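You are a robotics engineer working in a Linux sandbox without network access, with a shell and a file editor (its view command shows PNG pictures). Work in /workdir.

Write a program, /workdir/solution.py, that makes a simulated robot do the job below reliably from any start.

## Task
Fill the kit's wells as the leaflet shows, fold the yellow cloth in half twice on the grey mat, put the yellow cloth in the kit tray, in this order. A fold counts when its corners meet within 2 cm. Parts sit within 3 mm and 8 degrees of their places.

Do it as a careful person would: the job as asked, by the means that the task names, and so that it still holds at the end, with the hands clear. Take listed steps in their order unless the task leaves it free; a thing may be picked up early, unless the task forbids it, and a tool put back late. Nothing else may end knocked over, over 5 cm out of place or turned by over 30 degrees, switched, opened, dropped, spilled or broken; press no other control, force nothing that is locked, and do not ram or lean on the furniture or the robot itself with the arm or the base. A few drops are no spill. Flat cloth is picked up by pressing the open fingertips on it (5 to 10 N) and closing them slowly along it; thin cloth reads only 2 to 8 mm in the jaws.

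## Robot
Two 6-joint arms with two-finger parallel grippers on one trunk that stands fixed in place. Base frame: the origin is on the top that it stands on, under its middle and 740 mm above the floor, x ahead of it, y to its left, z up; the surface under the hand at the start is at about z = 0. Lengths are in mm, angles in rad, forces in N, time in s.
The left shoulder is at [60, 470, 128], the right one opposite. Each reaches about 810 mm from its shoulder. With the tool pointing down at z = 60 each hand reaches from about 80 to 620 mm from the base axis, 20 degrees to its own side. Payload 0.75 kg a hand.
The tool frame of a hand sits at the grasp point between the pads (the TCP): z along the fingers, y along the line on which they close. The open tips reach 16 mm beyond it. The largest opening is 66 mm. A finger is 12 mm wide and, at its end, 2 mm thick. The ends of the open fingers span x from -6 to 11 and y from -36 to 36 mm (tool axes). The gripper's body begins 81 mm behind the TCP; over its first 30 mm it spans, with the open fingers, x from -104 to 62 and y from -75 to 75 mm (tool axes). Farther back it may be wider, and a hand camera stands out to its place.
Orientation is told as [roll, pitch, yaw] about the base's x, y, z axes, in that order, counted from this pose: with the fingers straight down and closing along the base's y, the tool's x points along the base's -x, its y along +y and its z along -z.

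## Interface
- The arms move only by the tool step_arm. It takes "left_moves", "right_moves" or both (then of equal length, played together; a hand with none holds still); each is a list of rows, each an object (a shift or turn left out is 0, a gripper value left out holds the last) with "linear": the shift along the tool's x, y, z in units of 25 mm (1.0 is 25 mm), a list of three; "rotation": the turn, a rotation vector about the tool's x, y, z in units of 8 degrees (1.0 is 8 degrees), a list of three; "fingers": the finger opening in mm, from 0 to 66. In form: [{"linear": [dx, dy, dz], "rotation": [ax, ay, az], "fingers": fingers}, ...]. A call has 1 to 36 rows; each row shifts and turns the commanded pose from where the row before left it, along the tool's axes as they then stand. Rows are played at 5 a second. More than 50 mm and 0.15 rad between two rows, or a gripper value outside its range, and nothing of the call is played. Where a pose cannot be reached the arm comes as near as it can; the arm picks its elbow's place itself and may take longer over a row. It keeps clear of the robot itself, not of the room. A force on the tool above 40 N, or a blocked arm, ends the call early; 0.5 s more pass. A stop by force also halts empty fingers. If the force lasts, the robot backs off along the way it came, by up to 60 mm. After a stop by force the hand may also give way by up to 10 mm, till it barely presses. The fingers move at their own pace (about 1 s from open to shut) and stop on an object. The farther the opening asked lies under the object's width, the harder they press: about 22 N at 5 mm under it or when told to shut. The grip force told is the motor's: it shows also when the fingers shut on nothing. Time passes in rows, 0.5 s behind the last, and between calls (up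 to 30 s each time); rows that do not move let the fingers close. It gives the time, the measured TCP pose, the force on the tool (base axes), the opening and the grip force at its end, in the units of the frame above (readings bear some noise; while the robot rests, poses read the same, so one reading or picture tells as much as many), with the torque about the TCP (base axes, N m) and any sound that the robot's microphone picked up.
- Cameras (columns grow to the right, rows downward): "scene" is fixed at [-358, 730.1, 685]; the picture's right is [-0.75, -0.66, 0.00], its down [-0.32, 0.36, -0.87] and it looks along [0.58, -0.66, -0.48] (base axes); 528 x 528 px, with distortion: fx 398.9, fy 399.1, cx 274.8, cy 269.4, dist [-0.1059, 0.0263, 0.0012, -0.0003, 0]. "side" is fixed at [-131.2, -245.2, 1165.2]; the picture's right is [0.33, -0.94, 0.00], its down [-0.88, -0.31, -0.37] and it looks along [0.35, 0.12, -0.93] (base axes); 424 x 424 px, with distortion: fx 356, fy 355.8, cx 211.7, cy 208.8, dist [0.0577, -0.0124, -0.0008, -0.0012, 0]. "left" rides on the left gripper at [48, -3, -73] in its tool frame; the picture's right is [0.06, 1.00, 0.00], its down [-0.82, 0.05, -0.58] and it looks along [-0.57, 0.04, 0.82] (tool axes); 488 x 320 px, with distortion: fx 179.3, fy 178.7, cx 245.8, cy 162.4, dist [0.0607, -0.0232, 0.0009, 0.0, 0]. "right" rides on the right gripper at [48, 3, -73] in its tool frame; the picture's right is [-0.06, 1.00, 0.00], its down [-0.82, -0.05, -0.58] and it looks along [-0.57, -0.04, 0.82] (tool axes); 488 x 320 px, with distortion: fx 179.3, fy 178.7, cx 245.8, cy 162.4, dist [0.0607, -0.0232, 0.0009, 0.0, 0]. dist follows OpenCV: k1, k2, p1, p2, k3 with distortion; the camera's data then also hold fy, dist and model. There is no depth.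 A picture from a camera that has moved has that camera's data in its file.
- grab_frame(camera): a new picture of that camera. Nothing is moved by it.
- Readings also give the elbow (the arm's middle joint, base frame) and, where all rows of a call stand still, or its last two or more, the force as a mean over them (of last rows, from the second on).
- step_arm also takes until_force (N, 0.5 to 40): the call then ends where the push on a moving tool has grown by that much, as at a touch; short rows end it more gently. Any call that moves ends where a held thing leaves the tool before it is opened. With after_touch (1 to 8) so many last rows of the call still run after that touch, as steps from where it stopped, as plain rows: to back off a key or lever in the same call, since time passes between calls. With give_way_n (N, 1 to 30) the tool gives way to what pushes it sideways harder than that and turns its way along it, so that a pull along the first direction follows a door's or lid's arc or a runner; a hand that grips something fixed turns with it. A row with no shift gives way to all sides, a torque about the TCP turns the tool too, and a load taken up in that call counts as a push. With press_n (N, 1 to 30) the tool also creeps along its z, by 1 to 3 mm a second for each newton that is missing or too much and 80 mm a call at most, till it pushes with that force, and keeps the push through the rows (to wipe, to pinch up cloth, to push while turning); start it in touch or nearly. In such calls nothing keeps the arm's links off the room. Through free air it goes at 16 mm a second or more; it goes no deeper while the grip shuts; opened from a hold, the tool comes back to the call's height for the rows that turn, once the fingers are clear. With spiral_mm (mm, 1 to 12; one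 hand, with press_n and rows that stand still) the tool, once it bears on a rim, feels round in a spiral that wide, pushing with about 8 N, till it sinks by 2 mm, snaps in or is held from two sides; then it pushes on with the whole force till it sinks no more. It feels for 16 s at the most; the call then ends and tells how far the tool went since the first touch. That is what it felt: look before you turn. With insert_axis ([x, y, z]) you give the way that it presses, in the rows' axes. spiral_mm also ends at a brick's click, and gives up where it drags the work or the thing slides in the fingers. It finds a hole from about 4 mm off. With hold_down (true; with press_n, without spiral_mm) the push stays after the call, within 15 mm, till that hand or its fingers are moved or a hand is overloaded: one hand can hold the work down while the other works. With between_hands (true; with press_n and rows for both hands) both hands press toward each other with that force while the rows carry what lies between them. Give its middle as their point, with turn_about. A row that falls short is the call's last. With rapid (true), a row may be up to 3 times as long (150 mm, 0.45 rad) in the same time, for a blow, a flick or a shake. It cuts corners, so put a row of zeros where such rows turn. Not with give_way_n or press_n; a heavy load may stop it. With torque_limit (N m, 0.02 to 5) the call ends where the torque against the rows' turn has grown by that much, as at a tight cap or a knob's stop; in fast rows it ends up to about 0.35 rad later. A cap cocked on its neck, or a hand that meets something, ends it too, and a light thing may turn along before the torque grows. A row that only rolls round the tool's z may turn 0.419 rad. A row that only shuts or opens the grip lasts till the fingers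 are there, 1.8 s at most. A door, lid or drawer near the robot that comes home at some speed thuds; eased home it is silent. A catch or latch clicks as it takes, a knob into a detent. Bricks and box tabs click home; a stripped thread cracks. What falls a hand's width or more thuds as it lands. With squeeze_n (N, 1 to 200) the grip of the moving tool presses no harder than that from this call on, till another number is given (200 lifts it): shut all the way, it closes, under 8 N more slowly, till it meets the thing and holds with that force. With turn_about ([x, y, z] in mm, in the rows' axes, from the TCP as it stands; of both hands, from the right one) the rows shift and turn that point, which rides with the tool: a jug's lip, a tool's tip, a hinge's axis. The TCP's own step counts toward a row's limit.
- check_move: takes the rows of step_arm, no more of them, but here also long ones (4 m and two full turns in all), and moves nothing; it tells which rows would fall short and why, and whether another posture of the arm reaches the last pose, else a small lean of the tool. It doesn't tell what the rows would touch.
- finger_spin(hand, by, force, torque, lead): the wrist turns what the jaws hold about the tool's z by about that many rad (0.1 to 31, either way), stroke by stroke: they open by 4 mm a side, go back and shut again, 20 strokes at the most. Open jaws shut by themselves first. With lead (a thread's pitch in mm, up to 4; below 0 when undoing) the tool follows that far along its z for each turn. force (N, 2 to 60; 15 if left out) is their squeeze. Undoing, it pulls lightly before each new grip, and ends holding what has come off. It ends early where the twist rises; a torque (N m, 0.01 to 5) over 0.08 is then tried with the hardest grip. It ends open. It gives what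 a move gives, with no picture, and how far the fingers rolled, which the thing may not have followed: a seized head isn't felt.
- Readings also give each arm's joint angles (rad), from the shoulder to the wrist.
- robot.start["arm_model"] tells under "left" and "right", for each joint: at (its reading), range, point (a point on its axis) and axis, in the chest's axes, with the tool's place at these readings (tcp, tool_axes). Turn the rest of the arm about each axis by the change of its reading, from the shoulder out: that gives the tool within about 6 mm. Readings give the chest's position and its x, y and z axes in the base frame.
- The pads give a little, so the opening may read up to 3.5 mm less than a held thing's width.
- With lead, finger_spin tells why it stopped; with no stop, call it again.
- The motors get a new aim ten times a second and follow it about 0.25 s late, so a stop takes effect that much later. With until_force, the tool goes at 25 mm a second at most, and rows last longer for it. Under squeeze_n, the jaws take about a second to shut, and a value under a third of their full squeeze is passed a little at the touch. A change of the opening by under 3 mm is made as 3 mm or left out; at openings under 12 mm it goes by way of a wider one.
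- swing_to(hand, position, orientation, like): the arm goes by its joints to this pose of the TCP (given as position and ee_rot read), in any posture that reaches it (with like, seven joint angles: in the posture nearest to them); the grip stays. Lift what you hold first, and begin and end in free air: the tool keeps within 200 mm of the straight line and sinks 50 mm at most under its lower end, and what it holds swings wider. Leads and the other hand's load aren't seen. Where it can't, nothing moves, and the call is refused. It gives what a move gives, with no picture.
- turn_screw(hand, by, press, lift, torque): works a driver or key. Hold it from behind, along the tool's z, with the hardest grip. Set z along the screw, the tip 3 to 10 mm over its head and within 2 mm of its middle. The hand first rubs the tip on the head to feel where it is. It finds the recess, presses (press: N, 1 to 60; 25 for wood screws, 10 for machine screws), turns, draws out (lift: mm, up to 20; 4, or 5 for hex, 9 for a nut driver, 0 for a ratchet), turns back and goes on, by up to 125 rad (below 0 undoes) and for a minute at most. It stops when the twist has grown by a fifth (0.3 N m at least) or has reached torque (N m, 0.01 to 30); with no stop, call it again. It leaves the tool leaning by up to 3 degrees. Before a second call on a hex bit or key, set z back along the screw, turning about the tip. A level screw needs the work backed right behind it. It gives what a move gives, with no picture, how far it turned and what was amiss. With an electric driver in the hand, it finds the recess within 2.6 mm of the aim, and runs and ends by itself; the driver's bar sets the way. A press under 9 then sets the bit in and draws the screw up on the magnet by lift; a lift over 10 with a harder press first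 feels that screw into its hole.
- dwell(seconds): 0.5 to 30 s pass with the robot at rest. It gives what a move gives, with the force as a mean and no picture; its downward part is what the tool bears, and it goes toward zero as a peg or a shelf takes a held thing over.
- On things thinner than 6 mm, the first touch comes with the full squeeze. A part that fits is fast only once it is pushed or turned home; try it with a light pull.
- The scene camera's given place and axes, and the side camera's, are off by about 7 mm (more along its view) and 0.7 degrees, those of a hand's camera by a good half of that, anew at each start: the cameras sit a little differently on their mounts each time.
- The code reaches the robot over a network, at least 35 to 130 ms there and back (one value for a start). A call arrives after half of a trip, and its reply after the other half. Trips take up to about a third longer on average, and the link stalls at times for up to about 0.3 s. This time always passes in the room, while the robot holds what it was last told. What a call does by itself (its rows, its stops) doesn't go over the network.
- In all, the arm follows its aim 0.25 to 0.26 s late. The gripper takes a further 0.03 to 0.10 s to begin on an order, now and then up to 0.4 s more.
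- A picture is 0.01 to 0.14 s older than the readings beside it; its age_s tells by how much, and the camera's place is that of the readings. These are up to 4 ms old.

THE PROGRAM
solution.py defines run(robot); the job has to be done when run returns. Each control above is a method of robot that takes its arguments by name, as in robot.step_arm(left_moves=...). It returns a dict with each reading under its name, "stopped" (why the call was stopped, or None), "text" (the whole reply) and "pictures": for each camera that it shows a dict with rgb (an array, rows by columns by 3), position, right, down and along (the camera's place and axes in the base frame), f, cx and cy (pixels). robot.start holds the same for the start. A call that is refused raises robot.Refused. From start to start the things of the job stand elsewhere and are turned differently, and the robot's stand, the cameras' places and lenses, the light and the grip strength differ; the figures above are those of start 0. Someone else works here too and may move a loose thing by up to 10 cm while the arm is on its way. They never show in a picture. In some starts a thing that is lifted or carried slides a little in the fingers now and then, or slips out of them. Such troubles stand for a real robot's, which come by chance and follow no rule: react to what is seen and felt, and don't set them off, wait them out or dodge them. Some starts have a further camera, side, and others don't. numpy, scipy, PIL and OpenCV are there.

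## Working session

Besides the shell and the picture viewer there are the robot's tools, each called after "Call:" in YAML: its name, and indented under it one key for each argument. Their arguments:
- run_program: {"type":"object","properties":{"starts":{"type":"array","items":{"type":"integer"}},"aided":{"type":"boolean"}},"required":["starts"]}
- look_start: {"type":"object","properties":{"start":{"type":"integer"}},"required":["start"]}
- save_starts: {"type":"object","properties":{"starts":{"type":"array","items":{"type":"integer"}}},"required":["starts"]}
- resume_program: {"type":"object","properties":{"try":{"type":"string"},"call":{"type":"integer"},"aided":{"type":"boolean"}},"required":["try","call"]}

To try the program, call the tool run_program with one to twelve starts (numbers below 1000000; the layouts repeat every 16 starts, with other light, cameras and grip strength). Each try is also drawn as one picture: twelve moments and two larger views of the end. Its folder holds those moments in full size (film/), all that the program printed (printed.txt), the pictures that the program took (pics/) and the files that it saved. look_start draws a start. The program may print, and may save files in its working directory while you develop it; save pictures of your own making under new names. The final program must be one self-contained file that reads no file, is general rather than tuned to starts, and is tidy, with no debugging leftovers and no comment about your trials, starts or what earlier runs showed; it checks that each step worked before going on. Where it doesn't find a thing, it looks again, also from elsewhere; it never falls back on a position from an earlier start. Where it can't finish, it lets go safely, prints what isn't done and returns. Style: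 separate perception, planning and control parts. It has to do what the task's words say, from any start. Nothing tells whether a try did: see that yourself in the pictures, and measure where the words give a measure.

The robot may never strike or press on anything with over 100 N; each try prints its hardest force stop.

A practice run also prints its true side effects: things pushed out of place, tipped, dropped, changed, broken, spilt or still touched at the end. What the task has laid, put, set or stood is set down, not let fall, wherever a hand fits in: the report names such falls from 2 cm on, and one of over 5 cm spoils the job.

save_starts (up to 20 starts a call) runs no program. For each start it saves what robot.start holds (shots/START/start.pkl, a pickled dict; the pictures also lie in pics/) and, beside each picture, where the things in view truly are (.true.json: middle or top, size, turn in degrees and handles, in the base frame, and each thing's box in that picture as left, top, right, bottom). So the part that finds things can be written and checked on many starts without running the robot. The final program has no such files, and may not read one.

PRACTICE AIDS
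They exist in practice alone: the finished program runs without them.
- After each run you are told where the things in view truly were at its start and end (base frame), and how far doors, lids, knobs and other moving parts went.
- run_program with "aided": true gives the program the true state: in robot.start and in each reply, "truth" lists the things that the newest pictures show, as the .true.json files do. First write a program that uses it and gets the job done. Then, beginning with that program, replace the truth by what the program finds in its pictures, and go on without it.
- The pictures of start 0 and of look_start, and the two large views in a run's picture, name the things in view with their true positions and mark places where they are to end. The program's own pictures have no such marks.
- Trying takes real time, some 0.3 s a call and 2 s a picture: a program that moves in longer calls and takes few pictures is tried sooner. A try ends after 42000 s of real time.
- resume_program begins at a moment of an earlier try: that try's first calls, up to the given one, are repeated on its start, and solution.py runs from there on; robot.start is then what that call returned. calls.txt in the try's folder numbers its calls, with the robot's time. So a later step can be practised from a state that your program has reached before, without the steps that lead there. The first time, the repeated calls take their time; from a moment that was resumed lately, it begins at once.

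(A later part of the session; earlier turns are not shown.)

```bash
cd /workdir; cat src/35_scene.py src/40_find_parts.py
```

```text
# ======================================================================================
# Perception: tray, mat and leaflet, and the arms' calibration on them
# ======================================================================================

def outline(half, count):
    """Points round a level rectangle of these half sides, at the height half[2]."""
    run = np.linspace(-0.85, 0.85, count)
    return np.concatenate([grid([-1, 1], run, [1]), grid(run, [-1, 1], [1])]) * half


TRAY_TEMPLATE = [("blue", np.r_[grid(np.linspace(-120, 50, 4), [-112, -60, 60, 112], [15]), grid([-120, 50], [-20, 20], [15])]),
                 ("dark", grid([78, 124], np.linspace(-112, 112, 6), [FOAM_TOP])),
                 ("not blue", outline(TRAY_RIM + [16, 16, -15], 5))]
MAT_TEMPLATE = [("not wood", outline(MAT_HALF - [12, 12, 0], 12)), ("wood", outline(MAT_HALF + [12, 12, 0], 12))]


def leaflet_face(up, across):
    """Points in the plane of the leaflet's front, by share of its height and by y."""
    spots = grid(up, across)
    return np.c_[LEAFLET_HALF[0] * (spots[:, 0] - 1), spots[:, 1], LEAFLET_HEIGHT * spots[:, 0]]


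LEAFLET_TEMPLATE = [("white", np.r_[leaflet_face([0.03, 0.86], np.linspace(-200, 200, 9)),
                                    leaflet_face(np.linspace(0.1, 0.8, 6), [-204, 204])]),
                    ("not white", np.r_[grid([-LEAFLET_HALF[0] - 9], np.linspace(-200, 200, 12), [0]),
                                        leaflet_face(np.linspace(0.03, 0.3, 5), [-222, 222])])]


def tray_edges(eye):
    """The tray's edges that show from a point in its frame: those out of blue, and those out of black."""
    blue, black = [], []
    for axis, run in ((X, 112 * Y), (Y, 116 * X)):
        for outward in (axis, -axis):
            beyond = eye @ outward - TRAY_RIM @ axis
            if abs(beyond - 10) > 30:
                size = TRAY_RIM if beyond < 0 else TRAY_FOOT
                middle = (outward + Z) * size
                blue.append(Edge.line(middle - run, middle + run, outward, 32))
    for corner, other, inward in (((1, -1), (1, 1), -X), ((1, 1), (0.6, 1), -Y), ((1, -1), (0.6, -1), Y)):
        start, end = (np.r_[ends * TRAY_INSIDE, FOAM_TOP] for ends in (np.array(corner), np.array(other)))
        if (eye - start) @ inward < 0:
            start, end = at_height(start, TRAY_RIM[2]), at_height(end, TRAY_RIM[2])
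        blue.append(Edge.line(start + 10 * unit(end - start), end - 4 * unit(end - start), inward, int(norm(end - start) / 6)))
    middle = np.array([FOAM_FRONT, 0, FOAM_TOP if eye[0] > FOAM_FRONT else TRAY_FLOOR])
    blue.append(Edge.line(middle - 116 * Y, middle + 116 * Y, X, 36))
    angles = np.linspace(0, 2 * np.pi, 20, endpoint=False)
    for part in PARTS:
        centre = np.array([WELLS_X, part.well_y, FOAM_TOP])
        rim = centre + part.well_radius * heading(angles)
        on_floor = rim + (rim - eye) * (FOAM_TOP - TRAY_FLOOR) / (eye[2] - FOAM_TOP)
        beyond = norm((on_floor - centre)[:, :2]) - part.well_radius
        blue.append(Edge.circle(centre, part.well_radius, angles[beyond < -2.5]))
        black.append(Edge.circle(centre, part.well_radius, angles[beyond > 3.5]))
    return Edge.joined(blue), Edge.joined(black)


def sight_tray(view, camera, reach):
    blue, black = tray_edges(camera.p)
    return Sighting.joined([sight(view, camera, blue, view.rgb[..., 2] - view.rgb[..., 0], reach, 12),
                            sight(view, camera, black, -view.rgb.mean(2), min(reach, 3), 6)])


def sight_mat(view, camera, reach):
    edges = [Edge.line(outward * MAT_HALF - 0.95 * run * MAT_HALF, outward * MAT_HALF + 0.95 * run * MAT_HALF, outward, 40)
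             for outward, run in ((X, Y), (-X, Y), (Y, X), (-Y, X))]
    return sight(view, camera, Edge.joined(edges), view.rgb[..., 2] - view.rgb[..., 0], reach, 14)


def finger_edges(gap):
    edges = []
    for side in (1, -1):
        near, far, back, outer, flank = np.array([[9.1, 0, 16], [-0.9, 0, 16], [-15.1, 3.3, -30], [9.1, 1.5, 16], [14.8, 10.8, -10]]) * [1, side, 1] + side * gap / 2 * Y
        for start, end, outward, count in ((near, far, Z, 6), (far, back, -X, 12), (outer, flank, X + side * Y, 12)):
            edges.append(Edge.line(start + 0.15 * (end - start), end - 0.15 * (end - start), outward, count))
    return Edge.joined(edges)


def sight_fingers(views, mount):
    """The open fingers' outline in the median of a hand's views, where all else is blurred away."""
    view, grey = views[0], np.median([v.rgb.mean(2) for v in views], 0)
    edge = finger_edges(view.gap)
    shifts = grid(*[range(-12, 13)] * 3)
    inside, outside = (view.lookup(np.minimum(grey, 110), view.project(edge.points + sign * 1.5 * edge.outward - shifts[:, None], mount))[0]
                       for sign in (-1, 1))
    twist, spread = np.r_[shifts[(outside - inside).sum(1).argmax()], 0, 0, 0], Arm.ERROR_SPREAD[13:]
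    for reach in (5, 2.5):
        found = sight(view, mount.nudged(twist), edge, -grey, reach, 12, use_hidden=True)
        twist = robust_fit(lambda x: found.misses(view, mount.nudged(x)), twist, 0, spread, reach / 10)
    return found, twist


@dataclass
class Scene:
    """What is known of the things on the table."""
    tray: Pose = None
    mat: Pose = None
    leaflet: Pose = None
    parts: dict = field(default_factory=dict)
    seated: list = field(default_factory=list)

    def set_tray(self, tray):
        """Gives the tray a new pose; the parts in its wells go with it."""
        for part in self.seated:
            self.parts[part] = tray * self.tray.inverse() * self.parts[part]
        self.tray = tray

    def floor_at(self, point):
        return TRAY_FLOOR * (abs(self.tray.inverse()(point)[:2]) < TRAY_INSIDE).all()

    def let_down(self, part, pose):
        """The part's pose moved along z till it rests on the table; in the tray it may lie higher than the floor."""
        lowest, floor = pose(part.hull)[:, 2].min(), self.floor_at(pose(part.mark_middle))
        return pose.shifted((floor - lowest) * (lowest < floor or not floor) * Z)


def turned_onto_mat(view, mat):
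    """The view's pose, turned by up to some degrees so that the mat lies where the view shows it."""
    turns = grid(*[np.arange(-7, 7.1, 1) * DEG] * 3)
    matrices = Rotation.from_rotvec(turns).as_matrix()
    scores = likeness(view, MAT_TEMPLATE, lambda points: (mat(points) - view.pose.p) @ matrices + view.pose.p)
    scores = scores - 0.1 * (norm(turns) / DEG) ** 2
    return view.pose.nudged(np.r_[0, 0, 0, turns[scores > scores.max() - 1].mean(0)])


def adjust(arms, views, fingers, landmarks, reaches):
    """Fits the arms' errors and the poses of landmarks, given as {sighter: pose}, to all views at once.

    Sets the errors and the views' poses; gives the landmarks' poses and how many of their edge points agree in each view.
    """
    count = len(Arm.ERROR_SPREAD) * len(arms)
    spread = np.r_[np.tile(Arm.ERROR_SPREAD, len(arms)), [50, 50, 0.2] * len(landmarks)]
    x = np.r_[np.concatenate([arm.errors for arm in arms.values()]), np.zeros(3 * len(landmarks))]

    def unpack(x):
        errors = dict(zip(arms, x[:count].reshape(len(arms), -1)))
        cameras = [arms[v.hand].true_pose(v.joints, errors[v.hand]) * arms[v.hand].true_mount(errors[v.hand]) for v in views]
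        return errors, cameras, [on_table(pose)(move) for pose, move in zip(landmarks.values(), x[count:].reshape(-1, 3))]

    def misses(x):
        errors, cameras, poses = unpack(x)
        result = [np.concatenate([seen.misses(view, pose.inverse() * camera) for seen, pose in zip(found, poses)])
                  for found, view, camera in zip(sightings, views, cameras)]
        return result + [2 * seen.misses(view, arms[view.hand].true_mount(errors[view.hand])) for view, seen in fingers]

    poses = list(landmarks.values())
    for reach in reaches:
        sightings = [[sighter(view, pose.inverse() * view.pose, reach) for sighter, pose in zip(landmarks, poses)] for view in views]
        x = robust_fit(lambda x: np.concatenate(misses(x)), x, 0, spread, reach / 6, rounds=3)
        errors, _, poses = unpack(x)
        set_errors(arms, views, errors)
    return poses, np.array([(abs(found) < 0.7).sum() for found in misses(x)[:len(views)]])


def set_errors(arms, views, errors):
    """Gives the arms these errors, and their views the poses that follow."""
    for hand, arm in arms.items():
        arm.errors = errors[hand]
    for view in views:
        view.pose = arms[view.hand].true_pose(view.joints) * arms[view.hand].true_mount()
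        view.hide_fingers(arms[view.hand].true_mount())


def calibrate(arms, views):
    """Finds mat, tray and leaflet in the hands' views, and the arms' errors with which all views agree; None if they don't."""
    def fit_mat(mat, errors):
        set_errors(arms, views, errors)
        for view in views:
            view.pose = turned_onto_mat(view, mat)
        (mat,), agreeing = adjust(arms, views, fingers, {sight_mat: mat}, (12, 8, 4))
        return agreeing.sum(), mat, {hand: arm.errors for hand, arm in arms.items()}

    fingers, first_errors = [], {}
    for hand, arm in arms.items():
        own = [view for view in views if view.hand == hand]
        seen, twist = sight_fingers(own, arm.mount)
        fingers.append((own[0], seen))
        first_errors[hand] = np.r_[np.zeros(13), twist]
    set_errors(arms, views, first_errors)
    guess = search_table(views, MAT_TEMPLATE, np.arange(120, 420, 15), np.arange(-220, 100, 15), np.arange(-12, 13, 4) * DEG)
    fits = [fit_mat(guess.shifted(shift * X), first_errors) for shift in (0, 50, -50, 100, -100)]
    LOG("mats", [(int(fit[0]), round(fit[1].p[0])) for fit in fits])
    for _, mat, errors in sorted(fits, key=lambda fit: -fit[0]):
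        for _ in range(2):
            _, mat, errors = fit_mat(mat, errors)
        (mat, tray), agreeing = adjust(arms, views, fingers, {sight_mat: mat, sight_tray: find_tray(views)}, (8, 5, 2.5))
        LOG("agreeing", agreeing.sum())
        if all(agreeing[[view.hand == hand for view in views]].sum() > 650 for hand in arms):
            return Scene(tray, mat, find_leaflet(views))
    return None


def find_leaflet(views):
    return search_table(views, LEAFLET_TEMPLATE, np.arange(380, 640, 12), np.arange(-320, 240, 16), np.arange(-15, 16, 5) * DEG)


def find_tray(views):
    return search_table(views, TRAY_TEMPLATE, np.arange(0, 420, 24), np.arange(-420, 330, 24), np.arange(-180, 180, 12) * DEG, tries=6)


def fit_tray(views, tray, spread=3):
    """The tray's pose as close views show it, or None if it isn't about where it was."""
    pose, agreeing = track(views, sight_tray, on_table(tray), spread * np.array([1, 1, 1 / 300]), (6, 3, 2))
    LOG("tray fit", agreeing, pose.p - tray.p)
    return pose if agreeing >= 15 * len(views) ** 2 else None


# ======================================================================================
# Perception: the kit's parts
# ======================================================================================

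def part_edges(part, eye):
    """The outline and the rims of a part that show from a point in its frame."""
    heights, radii = np.r_[0, part.heights, part.height], np.r_[0, part.radii, 0]
    colours = ["foot"] + [ring[2] for ring in part.profile[1:]] + ["top"]
    normals = unit(np.c_[np.diff(heights), -np.diff(radii)])
    facing, distance, edges = bearing(eye), max(norm(eye[:2]), 1e-6), []
    needed = radii[:-1] * normals[:, 0] + (heights[:-1] - eye[2]) * normals[:, 1]
    angles = (np.arange(24) + 0.5) * np.pi / 12
    in_front = distance * normals[:, :1] * np.cos(angles) > needed[:, None]
    for band in range(1, len(normals)):
        z, radius, (out, up) = heights[band], radii[band], normals[band]
        marked = radius > 8 and colours[band - 1] != colours[band]
        ring = Edge.circle(z * Z, radius, facing + angles[(in_front[band - 1] != in_front[band]) | (marked & in_front[band])])
        middle = normals[band - 1] + normals[band]
        edges.append(Edge(ring.points, ring.along, middle[0] * ring.outward + middle[1] * Z))
        length = heights[band + 1] - z
        if length > 7 and abs(needed[band]) < distance * out:
            for side in heading(facing + np.array([1, -1]) * np.arccos(needed[band] / (distance * out))):
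                foot, head = radius * side + z * Z, radii[band + 1] * side + heights[band + 1] * Z
                edges.append(Edge.line(foot + 2 * unit(head - foot), head - 2 * unit(head - foot), out * side + up * Z, int(1 + length / 5)))
    edge = Edge.joined(edges)
    shown = part.is_clear(edge.points, eye, np.arange(1.0, 110, 2), -0.3)
    return Edge(edge.points[shown], edge.along[shown], edge.outward[shown])


def part_sighter(part):
    return lambda view, camera, reach: sight(view, camera, part_edges(part, camera.p), view.rgb, reach, 14)


def part_template(part, eye):
    """The coloured spots of a part that show from a point in its frame, and spots just beside them."""
    heights = np.arange(3, part.height - 2, 4)
    top = np.r_[[part.height * Z], part.rings([part.height], 8, -0.4 * part.radii[-1])]
    template = []
    for colour in sorted({ring[2] for ring in part.profile} & set(COLOURS)):
        own = [z for z in heights if part.colour_at(z) == colour]
        on = np.r_[part.rings(own), top[:len(top) * (part.colour_at(part.height) == colour)]]
        beside = np.r_[part.rings(own[::2], 16, 4), part.rings([max(own) + 2], 16, 4)]
        template += [(colour, on[part.is_clear(on, eye, np.arange(4.0, 110, 3), 1.2)]),
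                     ("not " + colour, beside[part.is_clear(beside, eye, np.arange(-110.0, 110, 3), 2)])]
    return template


def part_likeness(views, part, poses, by_edges=False):
    """For each of some poses close together, how well the views agree with it: by its colours, and also by its edges if asked."""
    origins, turns = np.array([pose.p for pose in poses]), np.array([pose.R.T for pose in poses])
    weights = {part.mark: 0.65, "not " + part.mark: 0.35, "edge": 1.5}
    total = np.zeros(len(poses))
    for view in views:
        eye = poses[len(poses) // 2].inverse()(view.pose.p)
        for colour, points in part_template(part, eye) + ([("edge", part_edges(part, eye).points)] if by_edges else []):
            weight = weights.get(colour, 0.105 if colour.startswith("not") else 0.195) / max(len(points), 1)
            total += weight * likeness(view, [(colour, points)], lambda points: points @ turns + origins[:, None])
    return total


def shows_colours(views, part, pose, above=0.0):
    """The share of the part's coloured spots in sight above a height that have their colour, and the count of those in sight."""
    agree = []
    for view in views:
        for colour, points in part_template(part, pose.inverse()(view.pose.p))[::2]:
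            values, seen = view.lookup(view.colour(colour), view.project(pose(points)))
            agree.extend(values[seen & (pose(points)[:, 2] > above)] > 0)
    return np.sum(agree) / max(len(agree), 1), len(agree)


def is_seen_at(views, part, seat):
    """Whether the views show the part standing out of its well."""
    share, count = shows_colours(views, part, seat, FOAM_TOP)
    LOG("seen", part.name, round(share, 2), count)
    return count >= 5 and share > 0.5


def fit_part(views, part, place, spread, axes):
    """The pose place(x) of a part by its edges, from x = 0 or from where on a grid its colours fit; None if not there."""
    options = grid(*axes)
    scores = part_likeness(views, part, [place(x) for x in options]) - 0.01 * norm(options / spread)
    fits = []
    for start, weight in ((0, 1.15), (options[scores.argmax()], 1)):
        pose, agreeing = track(views, part_sighter(part), lambda x: place(start + x), spread, (5, 3, 2))
        share, count = shows_colours(views, part, pose)
        if agreeing >= 15 and count >= 5 and share > 0.55:
            fits.append((weight * agreeing * share, pose))
    return max(fits, key=lambda fit: fit[0])[1] if fits else None


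def fit_resting_part(views, part, pose, reach=12):
    shifts = np.arange(-reach, reach + 1, 2.0)
    return fit_part(views, part, on_table(pose), [6, 6, 0.01 + 0.05 * pose.tilt], (shifts, shifts, [0]))


def fit_held_part(view, part, tool, hold):
    """The pose of a part in the tool frame; it may have slid in the fingers or swung about them."""
    def place(x):
        return tool * Pose(PAD).nudged(np.r_[x, 0]) * Pose(-PAD) * hold

    view = copy.copy(view)
    view.hide_fingers(tool.inverse() * view.pose, 2, PAD[0])
    pose = fit_part([view], part, place, [1.5, 1, 2, 0.02, 0.05],
                    (np.arange(-6, 7, 2), [-1.5, 0, 1.5], np.arange(-6, 19, 3), [0], np.arange(-18, 19, 3) * DEG))
    return pose and tool.inverse() * pose


def without_parts(view, scene):
    """Marks the parts as hiding what lies behind them in a view, and gives the view."""
    for part, pose in scene.parts.items():
        view.hide(pose(part.hull))
    return view


def search_part(views, part, scene):
    """Looks for a standing part all over the table and in the tray's bay; None if it isn't found."""
    heights = [z for z in np.arange(part.height - 1, 8, -6) if part.colour_at(z) == part.mark][:5]
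    template = [(part.mark, np.r_[np.outer(heights, Z), part.rings(heights[:1], 4, -0.5 * part.radius_at(heights[0]))]),
                ("not " + part.mark, part.rings(heights[-1:], 6, 16))]
    places = grid(np.arange(20, 640, 6), np.arange(-620, 400, 6), [0])
    places = places[room_for(scene, places[:, None] + 6 * Z, without=PARTS) > 5]
    scores = likeness_on_table(views, template, places)
    for _ in range(4):
        best = places[scores.argmax()]
        guess = Pose(at_height(best, scene.floor_at(best)))
        near = sorted((view for view in views if shows_colours([view], part, guess)[1] >= 5), key=lambda view: norm(view.pose.p - guess.p))
        pose = near and fit_resting_part(near[:5], part, guess, reach=8)
        if pose:
            return pose
        scores[norm(places - best) < 30] = -np.inf
    return None


# The ways in which a part that has fallen is first taken to lean or lie.
POSTURES = [placed(0, 0, yaw, tilt * DEG) for tilt, count in ((0, 1), (30, 7), (60, 11), (93, 16)) for yaw in np.arange(count) * 2 * np.pi / count]


def edge_share(views, part, pose):
    """The share of the part's edges in sight that the views show where they belong."""
    shown, in_sight = 0, 20
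    for view in views:
        camera = pose.inverse() * view.pose
        in_sight += view.lookup(view.hidden, view.project(part_edges(part, camera.p).points, camera))[1].sum()
        shown += (abs(part_sighter(part)(view, camera, 2).misses(view, camera)) < 0.8).sum()
    return shown / in_sight


def fit_fallen_part(views, part, scene, spot):
    """Poses that may be the part's if its mark is near a spot: the likeliest postures, each refined on grids and then by its edges."""
    def moves_of(pose):
        return lambda x: scene.let_down(part, pose * Pose(part.mark_middle).nudged(np.r_[x, 0]) * Pose(-part.mark_middle))

    def best_near(pose, shifts, turns):
        poses = list(map(moves_of(pose), grid(shifts, shifts, shifts, turns, turns)))
        scores = part_likeness(views, part, poses, by_edges=True)
        return scores.max(), poses[scores.argmax()]

    guesses = [best_near(posture.shifted(spot - posture(part.mark_middle)), np.arange(-15, 16, 5), [0]) for posture in POSTURES]
    for _, pose in sorted(guesses, key=lambda guess: -guess[0])[:12]:
        for step in (4, 3, 2):
            pose = best_near(pose, [-step, 0, step], np.arange(-2, 3) * 2.5 * step * DEG)[1]
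        yield track(views, part_sighter(part), moves_of(pose), [4, 4, 4, 0.1, 0.1], (4, 3, 2))[0]


def search_fallen_part(views, part, scene):
    """Looks for a part that may stand, lean or lie anywhere on the table or the tray; None if it isn't found."""
    spots, votes, fits = grid(np.arange(20, 640, 8), np.arange(-620, 400, 8), np.arange(10, 130, 10)), 0, [(0.4, None)]
    for view in views:
        fine, coarse = (cv2.GaussianBlur(view.colour(part.mark), (0, 0), part.radius * share) for share in (0.25, 1))
        votes = votes + np.multiply(*view.lookup(fine - 0.6 * coarse - 0.4, view.project(spots)))
    for _ in range(4):
        spot = spots[votes.argmax()]
        votes[norm((spots - spot) * [1, 1, 0.5]) < 35] = -np.inf
        near = sorted((view for view in views if view.lookup(view.hidden, view.project(spot))[1]), key=lambda view: norm(view.pose.p - spot))[:4]
        if len(near) > 1 and max(share for share, _ in fits) < 0.55:
            fits += [(edge_share(near, part, pose) * shows_colours(near, part, pose)[0], pose) for pose in fit_fallen_part(near, part, scene, spot)]
    LOG("fits", [(round(share, 2), pose.p.round(), round(pose.tilt / DEG), round(bearing(pose.R[:, 2]) / DEG)) for share, pose in sorted(fits[1:], key=lambda fit: -fit[0])[:4]])
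    pose = max(fits, key=lambda fit: fit[0])[1]
    return pose and scene.let_down(part, placed(*pose.p[:2], bearing(pose.R[:, 2]), pose.tilt * (pose.tilt > 10 * DEG)).shifted(pose.p[2] * Z))
```

```bash
cd /workdir; cat src/60_control.py src/80_job.py src/20_parts.py
```

```text
# ======================================================================================
# Control: moving the hands
# ======================================================================================

ROW_SHIFT, ROW_TURN, MOST_ROWS = 25.0, 8 * DEG, 36
OTHER = {"left": "right", "right": "left"}
OUT_OF_REACH = "out of reach"
PARKS = {"left": tool_pose([300, 400, 230], -60 * DEG), "right": tool_pose([260, -330, 230], 45 * DEG)}


class Hand:
    """One arm as it is driven: where it is, and what it has been told.

    The joints stop short of their aim by their friction and hang below it by the arm's weight, so
    the pose that is commanded leads the wanted one by both.
    """

    PLAY = np.array([4.5, 8, 8, 0.5, 1, 5]) * 1e-3
    GIVE = np.array([0, 2.2, 3.2, 13, 13, 0]) * 1e-6

    def __init__(self, name, start):
        self.name = name
        self.arm = Arm(start["arm_model"][name], np.array(start["chest position"]))
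        self.take(start)
        self.arm.mount = self.read.inverse() * View(start["pictures"][name]).read_pose
        self.command = self.read
        self.lead, self.bias = np.zeros(6), np.zeros(6)
        self.aim, self.push = self.joints, 0.0

    def take(self, reply):
        roll, pitch, yaw = reply[self.name + "_ee_rot"]
        self.read = tool_pose(reply[self.name + "_position"], yaw, pitch, roll)
        self.joints = self.arm.read_joints(self.read)
        self.gap, self.squeezes = reply[self.name + "_finger_gap"], reply[self.name + "_gripper_force"] > 1.5
        self.holds = self.squeezes and self.gap > 0.7
        self.force = np.array(reply[self.name + "_wrist_force"])

    @property
    def pose(self):
        """Where the tool truly is."""
        return self.arm.true_pose(self.joints)

    @property
    def goal(self):
        """Where the tool was last meant to be."""
        return self.arm.true_pose(self.aim)

    @property
    def surfaces(self):
        return self.arm.surfaces(self.joints, hand_points(self.gap))

    def sag(self, q):
        return np.array([0, 0.002 + 0.018 * self.arm.levers(q)[0], 0.010, 0, 0, 0])

    def give(self, q):
        """How far the joints give way to the force with which the fingertips are to push on the table."""
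        if not self.push:
            return 0
        heights = np.array([self.arm.read_pose(q + step)(TIP)[2] for step in 1e-3 * np.eye(6)]) - self.arm.read_pose(q)(TIP)[2]
        return self.GIVE * self.push * heights * 1e3

    def row_to(self, q):
        """The row that brings the joints from their last aim to q, or as far toward it as a row can."""
        self.lead = np.clip(self.lead + 5 * (q - self.aim), -self.PLAY, self.PLAY)
        self.aim = q
        step = self.command.inverse() * self.arm.read_pose(self.arm.within_reach(q + self.lead + self.bias - self.sag(q) - self.give(q)))
        shift, turn = step.p, rotation_vector(step.R)
        share = 1 / max(norm(shift) / 49.5, norm(turn) / 0.148, 1)
        self.command = self.command * Pose(share * shift, rotation(share * turn))
        return {"linear": (share * shift / ROW_SHIFT).tolist(), "rotation": (share * turn / ROW_TURN).tolist()}

    def restart(self, command):
        """Goes on from where the joints are, the robot's commanded pose being this one."""
        self.command, self.aim = command, self.joints
        self.lead, self.bias = np.zeros(6), np.zeros(6)

    def go_on(self):
        """Goes on after the robot has made the pose in which it rests its commanded one."""
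        self.command, self.aim, self.bias = self.read, self.joints, self.sag(self.joints)

    def accept(self):
        """Takes the place where the joints have come to rest as their aim, without moving them."""
        self.bias = self.arm.read_joints(self.command) - self.joints - self.lead + self.sag(self.joints)
        self.aim = self.joints


class Driver:
    """Plays paths of true tool poses on the robot and takes pictures."""

    def __init__(self, robot):
        self.robot = robot
        self.hands = {name: Hand(name, robot.start) for name in ("left", "right")}
        self.arms = {name: hand.arm for name, hand in self.hands.items()}

    def take(self, reply):
        for hand in self.hands.values():
            hand.take(reply)
        return reply

    def look(self, camera):
        view = View(self.robot.grab_frame(camera=camera)["pictures"][camera])
        if camera in self.hands:
            hand = self.hands[camera]
            view.hand, view.gap = camera, hand.gap
            view.joints = hand.arm.read_joints(view.read_pose * hand.arm.mount.inverse())
            view.pose = hand.arm.true_pose(view.joints) * hand.arm.true_mount()
            view.hide_fingers(hand.arm.true_mount())
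            view.hide_small(self.hands[OTHER[camera]].surfaces[0], 16)
        return view

    def synchronise(self, name):
        """Makes the commanded pose known again, by a swing to where the hand is."""
        hand = self.hands[name]
        hand.restart(hand.arm.read_pose(hand.arm.within_reach(hand.joints - hand.sag(hand.joints))))
        angles = Rotation.from_matrix(hand.command.R @ POINTING_DOWN).as_euler("xyz")
        with contextlib.suppress(self.robot.Refused):
            self.take(self.robot.swing_to(hand=name, position=hand.command.p.tolist(), orientation=angles.tolist()))

    def play(self, paths, gaps=None, **options):
        """Plays lists of joint angles, one for each row, and gives why that was stopped, if it was.

        gaps gives a hand's opening, or a list of openings for the rows.
        """
        count = max(len(path) for path in paths.values())
        for first in range(0, count, MOST_ROWS):
            moves, commanded = {}, {}
            for name, path in paths.items():
                hand, rows = self.hands[name], []
                commanded[name] = [hand.command]
                for index in range(first, min(first + MOST_ROWS, count)):
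                    rows.append(hand.row_to(path[min(index, len(path) - 1)]))
                    commanded[name].append(hand.command)
                    if gaps and name in gaps:
                        openings = np.atleast_1d(gaps[name])
                        rows[-1]["fingers"] = float(np.clip(openings[min(index, len(openings) - 1)], 0, FULL_GAP))
                moves[name + "_moves"] = rows
            reply = self.take(self.robot.step_arm(**moves, **options))
            stopped = reply["stopped"]
            if stopped:
                for name in paths:
                    hand = self.hands[name]
                    if "on the row's line" in stopped:
                        hand.restart(nearest_on_path(commanded[name], hand.read.p))
                    else:
                        hand.go_on()
                return stopped
            short = [name for name in paths if any(key.startswith(name + " hand out of reach") for key in reply)]
            for name in short:
                LOG("SHORT", [v for k, v in reply.items() if "out of reach" in k])
                self.synchronise(name)
            if short:
                return OUT_OF_REACH
        return None

    def move(self, routes, speed=200.0, gaps=None, rest=0, **options):
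        """Moves hands together along straight lines through poses, and waits rest rows."""
        routes = {name: [self.hands[name].goal] + (route if isinstance(route, list) else [route]) for name, route in routes.items()}
        paths = joint_paths(self.arms, routes, speed)
        return self.play({name: path + path[-1:] * rest for name, path in paths.items()}, gaps, **options)

    def swing(self, scene, name, pose, gap):
        """Takes a hand that stands free to a pose, keeping clear of all things and of the other arm."""
        hand = self.hands[name]
        for _ in range(3):
            rows = free_swing(hand.arm, scene, hand.aim, hand.arm.joints(pose), hand_points(max(gap, hand.gap)), self.hands[OTHER[name]].surfaces)
            if self.play({name: rows}, {name: gap}) in (None, OUT_OF_REACH):
                return
            self.move({name: hand.goal.shifted(25 * Z)}, speed=60)
        raise Hindered("a hand met something")

    def settle(self, goals, point=TIP, tolerance=0.6, tries=3, upright=0.3):
        """Corrects hands that stand free near their goals till a point of the tool is within tolerance; its height counts by upright."""
        for _ in range(tries):
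            off = {}
            for name, goal in goals.items():
                self.hands[name].accept()
                miss = self.hands[name].pose(point) - goal(point)
                if norm(miss * [1, 1, upright]) > tolerance:
                    off[name] = goal if upright else goal.shifted(np.clip(miss[2], -3, 3) * Z)
            if not off:
                return
            self.move(off, speed=20)

    def grip(self, gaps, **options):
        """Opens or shuts fingers where the hands stand."""
        self.take(self.robot.step_arm(**{name + "_moves": [{"fingers": float(gap)}] for name, gap in gaps.items()}, **options))

    def shut_slowly(self, names):
        """Shuts hands in small steps where they stand."""
        first = max(self.hands[name].gap for name in names)
        rows = [{"fingers": float(gap)} for gap in np.r_[np.linspace(first, 13, 2 + int(first / 7))[1:], 0, 0]]
        if self.take(self.robot.step_arm(**{name + "_moves": rows for name in names}))["stopped"]:
            for name in names:
                self.hands[name].go_on()
            self.slide_fingers(dict.fromkeys(names, 0), 0)
        self.await_shut(names)

    def await_shut(self, names):
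        """Waits till fingers that were told to shut have come to press."""
        for _ in range(3):
            if not all(self.hands[name].squeezes for name in names):
                LOG("awaits", [self.hands[name].gap for name in names])
                self.take(self.robot.dwell(seconds=0.5))

    def slide_fingers(self, sides, gap, **options):
        """Opens or shuts hands slowly, moving each so that its finger on one side (1 or -1, along y) stays put, or rises to keep the other up."""
        hands = {name: self.hands[name] for name in sides}
        starts = {name: (hand.goal, hand.gap) for name, hand in hands.items()}

        def pose_at(name, opening):
            start, first = starts[name]
            shift = sides[name] * (first - opening) / 2 * start.R[:, 1]
            return start.shifted(shift + max(-2 * shift[2], 0) * (opening > first) * Z)

        for _ in range(4):
            ends = {name: np.maximum([hand.gap, gap], 13) for name, hand in hands.items()}
            count = 2 + int(max(np.ptp(pair) for pair in ends.values()) / 5.5)
            openings = {name: np.r_[np.linspace(*ends[name], count)[int(hand.gap > 13):], gap, gap] for name, hand in hands.items()}
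            paths = {name: [hand.arm.joints(pose_at(name, opening)) for opening in openings[name]] for name, hand in hands.items()}
            if not self.play(paths, openings, **options):
                return

    def press(self, names, force, thickness=3):
        """Pushes fingertips down with a force that have just been set on the table, or on cloth of up to some thickness."""
        for name in names:
            hand = self.hands[name]
            hand.aim, hand.push = hand.arm.joints(hand.goal.shifted(np.clip(hand.pose(TIP)[2] - 1, 0, thickness) * Z)), force
        self.play({name: [self.hands[name].aim] * 2 for name in names})

    def relax(self):
        for hand in self.hands.values():
            hand.push = 0.0

    def retire(self):
        """Sets down what the hands hold, opens them and takes them clear of all things."""
        self.relax()
        for name, hand in self.hands.items():
            self.synchronise(name)
            if hand.holds:
                self.move({name: hand.goal.shifted(-hand.goal(TIP)[2] * Z)}, speed=22, until_force=6)
                self.grip({name: min(hand.gap + 15, FULL_GAP)})
            self.move({name: hand.goal.shifted(max(150 - hand.goal.p[2], 0) * Z)}, speed=80)


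class Worker:
    """Moves one hand about among the things on the table."""

    def __init__(self, driver, scene, name):
        self.driver, self.scene, self.name = driver, scene, name
        self.hand = driver.hands[name]
        self.load = np.zeros((0, 3))

    def move(self, route, gap=None, **options):
        return self.driver.move({self.name: route}, gaps=None if gap is None else {self.name: gap}, **options)

    def travel(self, goal, gap=None, without=()):
        """Brings the hand over all things to the goal, or as near above it as there is room."""
        body = np.r_[hand_points(gap or self.hand.gap), hand_points(self.hand.gap), self.load]
        route = route_over(self.hand.arm, self.scene, self.hand.goal, goal, body, 14, without)
        if route[0].p[2] > self.hand.goal.p[2] + 3:
            self.move(route[0], speed=120)
        return self.move(route[1:], gap)

    def look_round(self, spots, gap=None, without=()):
        """Views of these spots of the table, each from two sides and from above all parts."""
        views = []
        for spot in spots:
            for pose in lookouts(self.hand.arm, spot):
                self.travel(pose, gap, without)
                views.append(self.driver.look(self.name))
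        return views


# ======================================================================================
# The job: getting to know the table
# ======================================================================================

# Poses from which the hands look the table over, high above all on it: x, y, z, yaw and pitch in degrees.
SURVEY = [{"left": (270, 300, 300, -30, 10), "right": (230, -270, 300, 0, 15)},
          {"left": (340, 330, 240, 10, 20), "right": (330, -400, 250, -10, 20)},
          {"left": (290, 260, 190, -50, -10), "right": (330, -330, 200, 55, 10)},
          {"left": (240, 230, 260, -90, 5), "right": (230, -290, 165, 90, 5)},
          {"left": (250, 240, 170, -150, 10), "right": (250, -170, 165, 115, 15)},
          {"left": (290, 200, 190, -115, -15), "right": (270, -100, 230, 60, 10)},
          {"left": (280, 70, 170, -95, -10), "right": (230, -230, 165, 30, 15)},
          {"left": (170, 70, 200, -60, -5), "right": (190, -300, 190, -15, -15)}]


def look_over(driver, rise):
    """Takes both hands through the survey's poses, raised by rise; gives their views and sets their cameras' mounts by them."""
    for name, arm in driver.arms.items():
        arm.errors = np.zeros_like(arm.errors)
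        driver.synchronise(name)
    driver.move({name: Pose(at_height(hand.pose.p - 30 * X, max(hand.pose.p[2], 280)), hand.pose.R) for name, hand in driver.hands.items()},
                gaps=dict.fromkeys(driver.hands, FULL_GAP))
    views, mounts = [], {name: [] for name in driver.hands}
    for stop in SURVEY:
        driver.move({name: tool_pose(spot[:3] + rise * Z, spot[3] * DEG, spot[4] * DEG) for name, spot in stop.items()}, rest=1)
        for name in stop:
            views.append(driver.look(name))
            mounts[name].append(driver.hands[name].read.inverse() * views[-1].read_pose)
    for name, arm in driver.arms.items():
        arm.mount = Pose(np.mean([m.p for m in mounts[name]], 0), Rotation.from_matrix([m.R for m in mounts[name]]).mean().as_matrix())
    for view in views:
        arm = driver.arms[view.hand]
        view.joints = arm.read_joints(view.read_pose * arm.mount.inverse())
    return views


def survey(driver):
    """Finds the things on the table and calibrates the arms on them; gives the scene and a rough outline of the cloth."""
    for rise in (0, 25, 50):
        views = look_over(driver, rise)
        scene = calibrate(driver.arms, views)
        if scene:
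            found = {part: search_part(views, part, scene) for part in PARTS}
            LOG("parts", [pose and pose.p for pose in found.values()])
            scene.parts = {part: pose for part, pose in found.items() if pose}
            return scene, Outline(views, scene, scene.mat.p, 500, 4)
    raise Unfinished("the mat and the tray can't be made out")


@dataclass(eq=False)
class Part:
    """A round part of the kit and its well.

    The profile runs from the foot up: height, radius, and the colour of the band below that height.
    The mark is the colour by which the part is found.
    """
    name: str
    well_y: float
    well_radius: float
    grip_height: float
    mark: str
    profile: list

    def __post_init__(self):
        self.heights, self.radii = np.array([ring[:2] for ring in self.profile], float).T
        self.height, self.radius = self.heights[-1], self.radii.max()
        self.well = Pose([WELLS_X, self.well_y, TRAY_FLOOR])
        self.mark_middle = np.mean([z for z in np.arange(self.height) if self.colour_at(z) == self.mark]) * Z
        self.hull = self.rings(self.heights)

    def radius_at(self, z):
        return np.interp(z, self.heights, self.radii, left=0, right=0)

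    def colour_at(self, z):
        return self.profile[np.clip(np.searchsorted(self.heights, z), 1, len(self.profile) - 1)][2]

    def rings(self, heights, spokes=12, beyond=0.0):
        """Points round the part at these heights, on its surface or so far beyond it."""
        z, angle = grid(heights, np.arange(spokes) * 2 * np.pi / spokes).T
        return (self.radius_at(z)[:, None] + beyond) * heading(angle) + z[:, None] * Z

    def is_clear(self, points, eye, reaches, room):
        """Whether the line from each point toward the eye stays that much outside the part at these reaches."""
        line = points[:, None] + unit(eye - points)[:, None] * reaches[:, None]
        inside = (line[..., 2] > 0) & (line[..., 2] < self.height)
        return ~(inside & (norm(line[..., :2]) < self.radius_at(line[..., 2]) + room)).any(1)


# In the order of the leaflet's steps.
PARTS = [
    Part("swab tube", -57.6, 13.73, 62, "purple",
         [(0, 12.1, "pale"), (1, 13.1, "pale"), (71.7, 13.1, "pale"), (83.5, 13.1, "purple")]),
    Part("air blower", -9.6, 19.85, 38, "black",
         [(0, 16.1, "black"), (3.5, 17, "black"), (7.5, 17.9, "black"), (12.3, 18.7, "black"), (18, 19.1, "black"),
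          (23.6, 19.2, "black"), (29.3, 18.8, "black"), (35, 18, "black"), (40.7, 16.6, "black"), (45.4, 15, "black"),
          (50.2, 12.7, "black"), (54, 10.1, "black"), (57.8, 6.1, "black"), (65.5, 6.1, "steel"), (69.5, 3, "steel"),
          (97.3, 1.5, "steel")]),
    Part("dust brush", -99.4, 11.16, 41, "red",
         [(0, 9, "red"), (1, 10, "red"), (37.6, 10, "red"), (50.4, 9.5, "steel"), (69, 11.7, "black")]),
    Part("spray bottle", 98.6, 17.28, 52, "green",
         [(0, 15.6, "pale"), (1, 16.6, "pale"), (65.3, 16.6, "pale"), (76.7, 10.5, "pale"), (99.5, 10.5, "green")]),
    Part("putty jar", 45.4, 22.95, 37, "orange",
         [(0, 21, "rust"), (1, 22, "rust"), (8.6, 22, "rust"), (30, 22, "pale"), (44.7, 22, "orange")]),
]
```

```bash
cd /workdir; cat src/10_geometry.py; cat dev/drykit.py dev/mock.py
```

```text
"""Fill the cleaning kit's wells, fold the yellow cloth twice and lay it in the kit tray.

The file has five parts: geometry and the known shapes, perception, planning, control, and the job
that ties them together.  Lengths are in mm, angles in rad unless a name says otherwise.
"""
import contextlib
import copy
import itertools
from dataclasses import dataclass, field

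import cv2
import numpy as np
from scipy.ndimage import gaussian_filter1d, map_coordinates, minimum_filter1d
from scipy.spatial import cKDTree
from scipy.spatial.distance import pdist
from scipy.spatial.transform import Rotation

# ======================================================================================
# Geometry and known shapes
# ======================================================================================

X, Y, Z = np.eye(3)
DEG = np.pi / 180
POINTING_DOWN = np.diag([-1.0, 1.0, -1.0])


class Unfinished(Exception):
    """A step of the job could not be done."""


class Hindered(Unfinished):
    """A move could not be made as planned; another may do."""


def rotation(vector):
    return cv2.Rodrigues(np.asarray(vector, float))[0]


def rotation_vector(matrix):
    return Rotation.from_matrix(matrix).as_rotvec()


def norm(vectors):
    return np.linalg.norm(vectors, axis=-1)


def unit(vectors):
    vectors = np.asarray(vectors, float)
    return vectors / np.maximum(norm(vectors), 1e-9)[..., None]


def wrap(angle):
    return (angle + np.pi) % (2 * np.pi) - np.pi


def heading(angle):
    """Level unit vectors at these angles from the x axis."""
    return np.stack([np.cos(angle), np.sin(angle), np.zeros_like(angle, float)], -1)


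def bearing(vector):
    return np.arctan2(vector[1], vector[0])


def at_height(point, z):
    return np.array([point[0], point[1], z], float)


def grid(*axes):
    return np.array(list(itertools.product(*axes)), float)


class Pose:
    """A rigid placement; calling it maps points from its own frame to the outer one."""

    def __init__(self, p=(0, 0, 0), R=np.eye(3)):
        self.p, self.R = np.array(p, float), np.array(R, float)

    def __call__(self, points):
        return np.asarray(points, float) @ self.R.T + self.p

    def __mul__(self, other):
        return Pose(self(other.p), self.R @ other.R)

    def inverse(self):
        return Pose(-self.R.T @ self.p, self.R.T)

    def shifted(self, shift):
        return Pose(self.p + shift, self.R)

    def nudged(self, twist):
        """Shifted by twist[:3] and turned about its own origin by twist[3:]."""
        return Pose(self.p + twist[:3], rotation(twist[3:]) @ self.R)

    @property
    def yaw(self):
        return bearing(self.R[:, 0])

    @property
    def tilt(self):
        return np.arccos(np.clip(self.R[2, 2], -1, 1))

    @property
    def facing(self):
        """The yaw of a tool pose: the way that the hand's camera looks."""
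        return wrap(bearing(self.R[:, 1]) - np.pi / 2)


def placed(x, y, yaw, tilt=0.0):
    """The pose of a thing that stands on the table, or is tilted along its yaw."""
    return Pose([x, y, 0], rotation(yaw * Z) @ rotation(tilt * Y))


def tool_pose(position, yaw, pitch=0.0, roll=0.0):
    """A tool pose; with no pitch and roll the fingers point down, and the camera looks along yaw."""
    return Pose(position, Rotation.from_euler("xyz", [roll, pitch, yaw]).as_matrix() @ POINTING_DOWN)


def robust_fit(residuals, start, prior, spread, scale, rounds=5):
    """Gauss-Newton fit that plays down residuals beyond scale; prior and spread hold each unknown."""
    x = np.array(start, float)
    for _ in range(rounds):
        r = residuals(x)
        jacobian = np.array([residuals(x + step) - r for step in np.diag(spread * 1e-3)]).T * 1e3
        weight = 1 / (scale ** 2 + r ** 2) / 4
        hessian = jacobian.T @ (jacobian * weight[:, None]) + np.eye(len(x))
        x = x - spread * np.linalg.solve(hessian, jacobian.T @ (weight * r) + (x - prior) / spread)
    return x


class Arm:
    """Kinematics of one arm, and the errors by which its true pose differs from the one read.

    The errors are six joint offsets, two bends under the arm's weight, the shift and tilt of its
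    foot and the shift and turn of the hand's camera.
    """

    ERROR_SPREAD = np.r_[np.array([1.5, 1, 1, 3, 2, 3, 0.5, 0.5]) * DEG, 3, 3, 2, 0.2 * DEG, 0.2 * DEG,
                         4, 4, 4, np.full(3, 0.4 * DEG)]
    ELBOW_LEAST_Y = -605.0

    def __init__(self, model, chest):
        joints = [0, 1, 3, 4, 5, 6]
        shoulder, elbow, wrist = np.array(model["point"])[[1, 3, 5]]
        self.shoulder = shoulder + chest
        self.upper, self.fore = norm(elbow - shoulder), norm(wrist - elbow)
        self.hand = norm(model["tcp"] - wrist)
        outward = np.cross(model["axis"][1], Z)
        self.bend = np.arctan2((elbow - shoulder) @ outward, (elbow - shoulder)[2]) - model["at"][1]
        self.limits = np.array(model["range"])[joints]
        self.errors = np.zeros(len(self.ERROR_SPREAD))
        self.mount = None

    def elbow_and_wrist(self, q):
        outward = heading(q[0])
        upper, fore = q[1] + self.bend, q[1] + q[2]
        elbow = self.shoulder + self.upper * (np.sin(upper) * outward + np.cos(upper) * Z)
        return elbow, elbow + self.fore * (np.sin(fore) * outward + np.cos(fore) * Z)

    def read_pose(self, q):
        """The tool pose that the robot tells at these joint angles."""
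        R = (rotation(q[0] * Z) @ rotation((q[1] + q[2]) * Y)
             @ rotation(q[3] * Z) @ rotation(q[4] * Y) @ rotation(q[5] * Z))
        return Pose(self.elbow_and_wrist(q)[1] + self.hand * R[:, 2], R)

    def read_joints(self, pose):
        """Inverse of read_pose, elbow up and wrist bent down; the arm is stretched if too short."""
        wrist = pose.p - self.hand * pose.R[:, 2] - self.shoulder
        reach = norm(wrist)
        cosines = np.array([self.upper ** 2 + reach ** 2 - self.fore ** 2, self.fore ** 2 + reach ** 2 - self.upper ** 2])
        raised, lowered = np.arccos(np.clip(cosines / (2 * reach * np.array([self.upper, self.fore])), -1, 1))
        waist, slope = bearing(wrist), np.arccos(wrist[2] / reach)
        shoulder, fore = slope - raised - self.bend, slope + lowered
        W = (rotation(waist * Z) @ rotation(fore * Y)).T @ pose.R
        return np.array([waist, shoulder, fore - shoulder, np.arctan2(W[1, 2], W[0, 2]),
                         np.arccos(np.clip(W[2, 2], -1, 1)), np.arctan2(W[2, 1], -W[2, 0])])

    def levers(self, q):
        """How far the arm's weight hangs out from the shoulder and from the elbow, about 0 to 1."""
        fore = np.sin(q[1] + q[2])
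        return np.array([0.6 * np.sin(q[1] + self.bend) + 0.4 * fore, fore])

    def joint_errors(self, q, errors):
        return errors[:6] + np.r_[0, errors[6:8] * (self.levers(q) - [0.5, 0.9]), 0, 0, 0]

    def foot_error(self, errors):
        tilt = rotation([errors[11], errors[12], 0])
        return Pose(errors[8:11] + self.shoulder - tilt @ self.shoulder, tilt)

    def true_pose(self, q, errors=None):
        errors = self.errors if errors is None else errors
        return self.foot_error(errors) * self.read_pose(q + self.joint_errors(q, errors))

    def true_mount(self, errors=None):
        """The hand camera's pose in the tool frame."""
        return self.mount.nudged((self.errors if errors is None else errors)[13:])

    def joints(self, pose):
        """The joint readings at which the tool truly has this pose."""
        q = self.read_joints(self.foot_error(self.errors).inverse() * pose)
        return q - self.joint_errors(q, self.errors)

    def least_lean(self, waist):
        """How far the shoulder may turn back before the elbow comes near the wall."""
        return -self.bend - np.arcsin(min((self.shoulder[1] - self.ELBOW_LEAST_Y) / (self.upper * max(np.sin(waist), 1e-3)), 1))

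    def margin(self, q):
        """The least angle left to a joint's end, the wall, a stretched elbow or a straight wrist."""
        return min((q - self.limits[:, 0]).min(), (self.limits[:, 1] - q).min(), q[1] - self.least_lean(q[0]),
                   q[2] - self.bend - 0.2, q[4] - 0.2, 2.0 - abs(q[3]))

    def within_reach(self, q):
        least = [-9, self.least_lean(q[0]), self.bend + 0.1, -9, -9, -9]
        return np.clip(q, np.maximum(self.limits[:, 0] + 0.02, least), self.limits[:, 1] - 0.02)

    def surfaces(self, q, body):
        """Points on the forearm and those of body, given in the tool frame: where they truly are, and where the robot takes them to be."""
        elbow, wrist = self.elbow_and_wrist(q)
        side = np.cross(Z, heading(q[0]))
        under = unit(np.cross(wrist - elbow, side))
        forearm = np.linspace(elbow, wrist, 14)[:, None] + 35 * np.array([side, -side, under, -under])
        return np.array([np.r_[pose(body), forearm.reshape(-1, 3)] for pose in (self.true_pose(q), self.read_pose(q))])


# A finger's cross-sections in the tool frame: z, least x, greatest x, thickness beyond the opening.
FINGER_SECTIONS = [(16, -1, 9, 2), (-10, -10, 17, 12), (-40, -20, 34, 24), (-70, -20, 30, 24)]
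# A finger as the hand's camera sees it: two convex pieces, with y counted from the opening.
FINGER_PIECES = np.array([[(9.3, 0, 16.3), (-1, 0, 16.3), (9.3, 2, 16.3), (15, 11, -10), (17.5, 17, -27), (-25, 5, -60), (0, 30, -55)],
                          [(17, 14, -20), (17.5, 17, -27), (20, 30, -36), (17, 60, -40), (-20, 110, -58), (-25, 5, -60), (0, 5, -20)]])
TIP = np.array([4.0, 0.0, 16.0])
PAD = np.array([4.0, 0.0, 10.0])
FULL_GAP = 66.0

TRAY_RIM = np.array([133.4, 127.8, 30.4])
TRAY_FOOT = np.array([130.2, 126.1, 5.0])
TRAY_INSIDE = np.array([129.2, 123.5])
TRAY_FLOOR = 4.0
FOAM_FRONT, FOAM_TOP = 65.7, 28.5
WELLS_X = 100.5
MAT_HALF = np.array([310.0, 460.0, 0.0])
LEAFLET_HALF = np.array([96.5, 210.0, 0.0])
LEAFLET_HEIGHT = 265.0
CLOTH_SIDE = 300.0


def hand_points(gap):
    """Points on those faces of a hand that can meet something, in the tool frame."""
    sections = np.array(FINGER_SECTIONS[::-1], float)
    fingers = []
    for z in (16, 7, -2, -11, -21, -32, -44, -57):
        low, high, thick = (np.interp(z, sections[:, 0], column) for column in sections.T[1:])
        sides = gap / 2 + np.linspace(0, thick, 2 + int(thick / 13))
        fingers.append(grid(np.linspace(low, high, 2 + int((high - low) / 13)), np.r_[sides, -sides], [z]))
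    wrist = [48 * heading(np.arange(12) * np.pi / 6) + z * Z for z in (-125, -160, -195, -230)]
    return np.concatenate(fingers + wrist + [grid(np.linspace(-22, 28, 5), np.linspace(-78, 78, 13), [-72]),
                                             grid([40, 52, 64], [-18, -6, 6, 18], [-68]),
                                             grid(np.linspace(-112, -36, 7), np.linspace(-33, 33, 6), [-85]),
                                             grid([-112, 66], [-30, 0, 30], [-115, -145])])
"""drykit.py LAYOUT: every branch of the parts' course on the kinematic mock, with perception stubbed"""
import sys; sys.path.insert(0,'/workdir/dev')
from mock import *
np.set_printoptions(precision=1,suppress=True,linewidth=200)
P.LOG=lambda *a: a[0] in ('HINDERED','again') and print('   ',*a)
S=pickle.load(open('/workdir/dev/scenes.pkl','rb')); k=int(sys.argv[1])
arms,sc=S[k]; import json,glob
T={t['name']:t for f in glob.glob(f'/workdir/shots/{k}/pics/*.true.json') for t in (lambda j: j if isinstance(j,list) else j.get('things',j.get('truth')))(json.load(open(f))) if 'centre' in t}
where={p:Pose(at_height(T[p.name]['centre'],0)) for p in PARTS}; sc.parts={p:where[p] for p in PARTS[1:]}; sc.seated=[]
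m=Mock(pickle.load(open(f'/workdir/shots/{k}/start.pkl','rb'))); d=Driver(m)
for n,h in d.hands.items(): h.arm=d.arms[n]=arms[n]
kit=Kit(d,sc); cur=[None]; put0=kit.put_in
def put(part): cur[0]=part; put0(part); print(part.name,'in',round(m.t))
kit.put_in=put; rep0=m.reply
def reply():
    r=rep0()
    if m.gap['right']<1 and cur[0]: r['right_finger_gap']=2*cur[0].radius_at(cur[0].grip_height)-3; r['right_gripper_force']=30
    return r
m.reply=reply
def script(answers,default):
    return lambda *a,**kw: default(*a,**kw) if not answers or answers.pop(0) else None
P.search_part=script([0,1,0,1],lambda v,p,s: where[p]); P.fit_resting_part=script([1,0],lambda v,p,pose: pose)
P.fit_held_part=script([1,0],lambda v,p,t,h: h); P.fit_tray=script([1,1,1,1,1,0,0,0,1],lambda v,t,spread=3: t); P.find_tray=lambda v: sc.tray.shifted(10*X)
P.is_seen_at=script([1,0,1,0,0],lambda *a: True)
P.survey=lambda d_: (_ for _ in ()).throw(Unfinished('test'))
d.move({'right':PARKS['right']}); kit.fill(); kit.check_tray(); m.gap['right']=0; d.take(m.reply()); d.retire(); print(m.gap,d.hands['right'].pose.p); P.run(m)
"""kinematic stand-in for the robot, to find exceptions without a sim"""
import sys,pickle,copy; sys.path.insert(0,'/workdir/dev')
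import numpy as np
import prog as P
from prog import *
class Mock:
    class Refused(Exception): pass
    def __init__(s,start):
        s.start=start; s.t=0; s.pose={}; s.gap={}; s.mount={}
        for n in ('left','right'):
            r,p,y=start[n+'_ee_rot']; s.pose[n]=tool_pose(start[n+'_position'],y,p,r); s.gap[n]=66.; s.mount[n]=s.pose[n].inverse()*View(start['pictures'][n]).read_pose
    def reply(s):
        d=dict(time=s.t,stopped=None,text='')
        for n,p in s.pose.items():
            d.update({n+'_position':p.p.tolist(),n+'_ee_rot':Rotation.from_matrix(p.R@POINTING_DOWN).as_euler('xyz').tolist(),n+'_finger_gap':max(s.gap[n],5.),n+'_wrist_force':[0,0,0],n+'_gripper_force':30*(s.gap[n]<5)})
        return d
    def step_arm(s,**kw):
        for n in s.pose:
            rows=kw.get(n+'_moves',[]); assert len(rows)<=36
            for row in rows:
                l,a=np.array(row.get('linear',[0,0,0.]))*25,np.array(row.get('rotation',[0,0,0.]))*8*DEG; assert norm(l)<=50 and norm(a)<=.15
                s.pose[n]=s.pose[n]*Pose(l,rotation(a)); s.gap[n]=row.get('fingers',s.gap[n])
        s.t+=.5+.2*max(len(kw.get(n+'_moves',[])) for n in s.pose); return s.reply()
    def swing_to(s,hand,position,orientation): s.pose[hand]=tool_pose(position,*orientation[::-1]); return s.reply()
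    def dwell(s,seconds): return s.reply()
    def grab_frame(s,camera):
        pic=dict(s.start['pictures'][camera])
        if camera in s.pose:
            c=s.pose[camera]*s.mount[camera]; pic.update(position=c.p.tolist(),right=c.R[:,0].tolist(),down=c.R[:,1].tolist(),along=c.R[:,2].tolist())
        return dict(s.reply(),pictures={camera:pic})
def outline_of(pose,hx,hy):
    o=Outline.__new__(Outline); o.origin=at_height(pose.p,1.5)-[400,400,0]; tips=pose([[-hx,-hy,0],[hx,-hy,0],[hx,hy,0],[-hx,hy,0]])
    o.mask=cv2.fillPoly(np.zeros((800,800),np.uint8),[np.int32(np.rint((tips-o.origin)[:,:2]))],1); c=cv2.findContours(o.mask,cv2.RETR_EXTERNAL,cv2.CHAIN_APPROX_NONE)[0][0]
    o.area=cv2.contourArea(c); o.centre=pose.p; o.points=o.origin*[1,1,0]+o.evened(c[::-1,0]); o.sure=np.ones(len(o.points),bool); o.has_moved=lambda v: False
    return o
```

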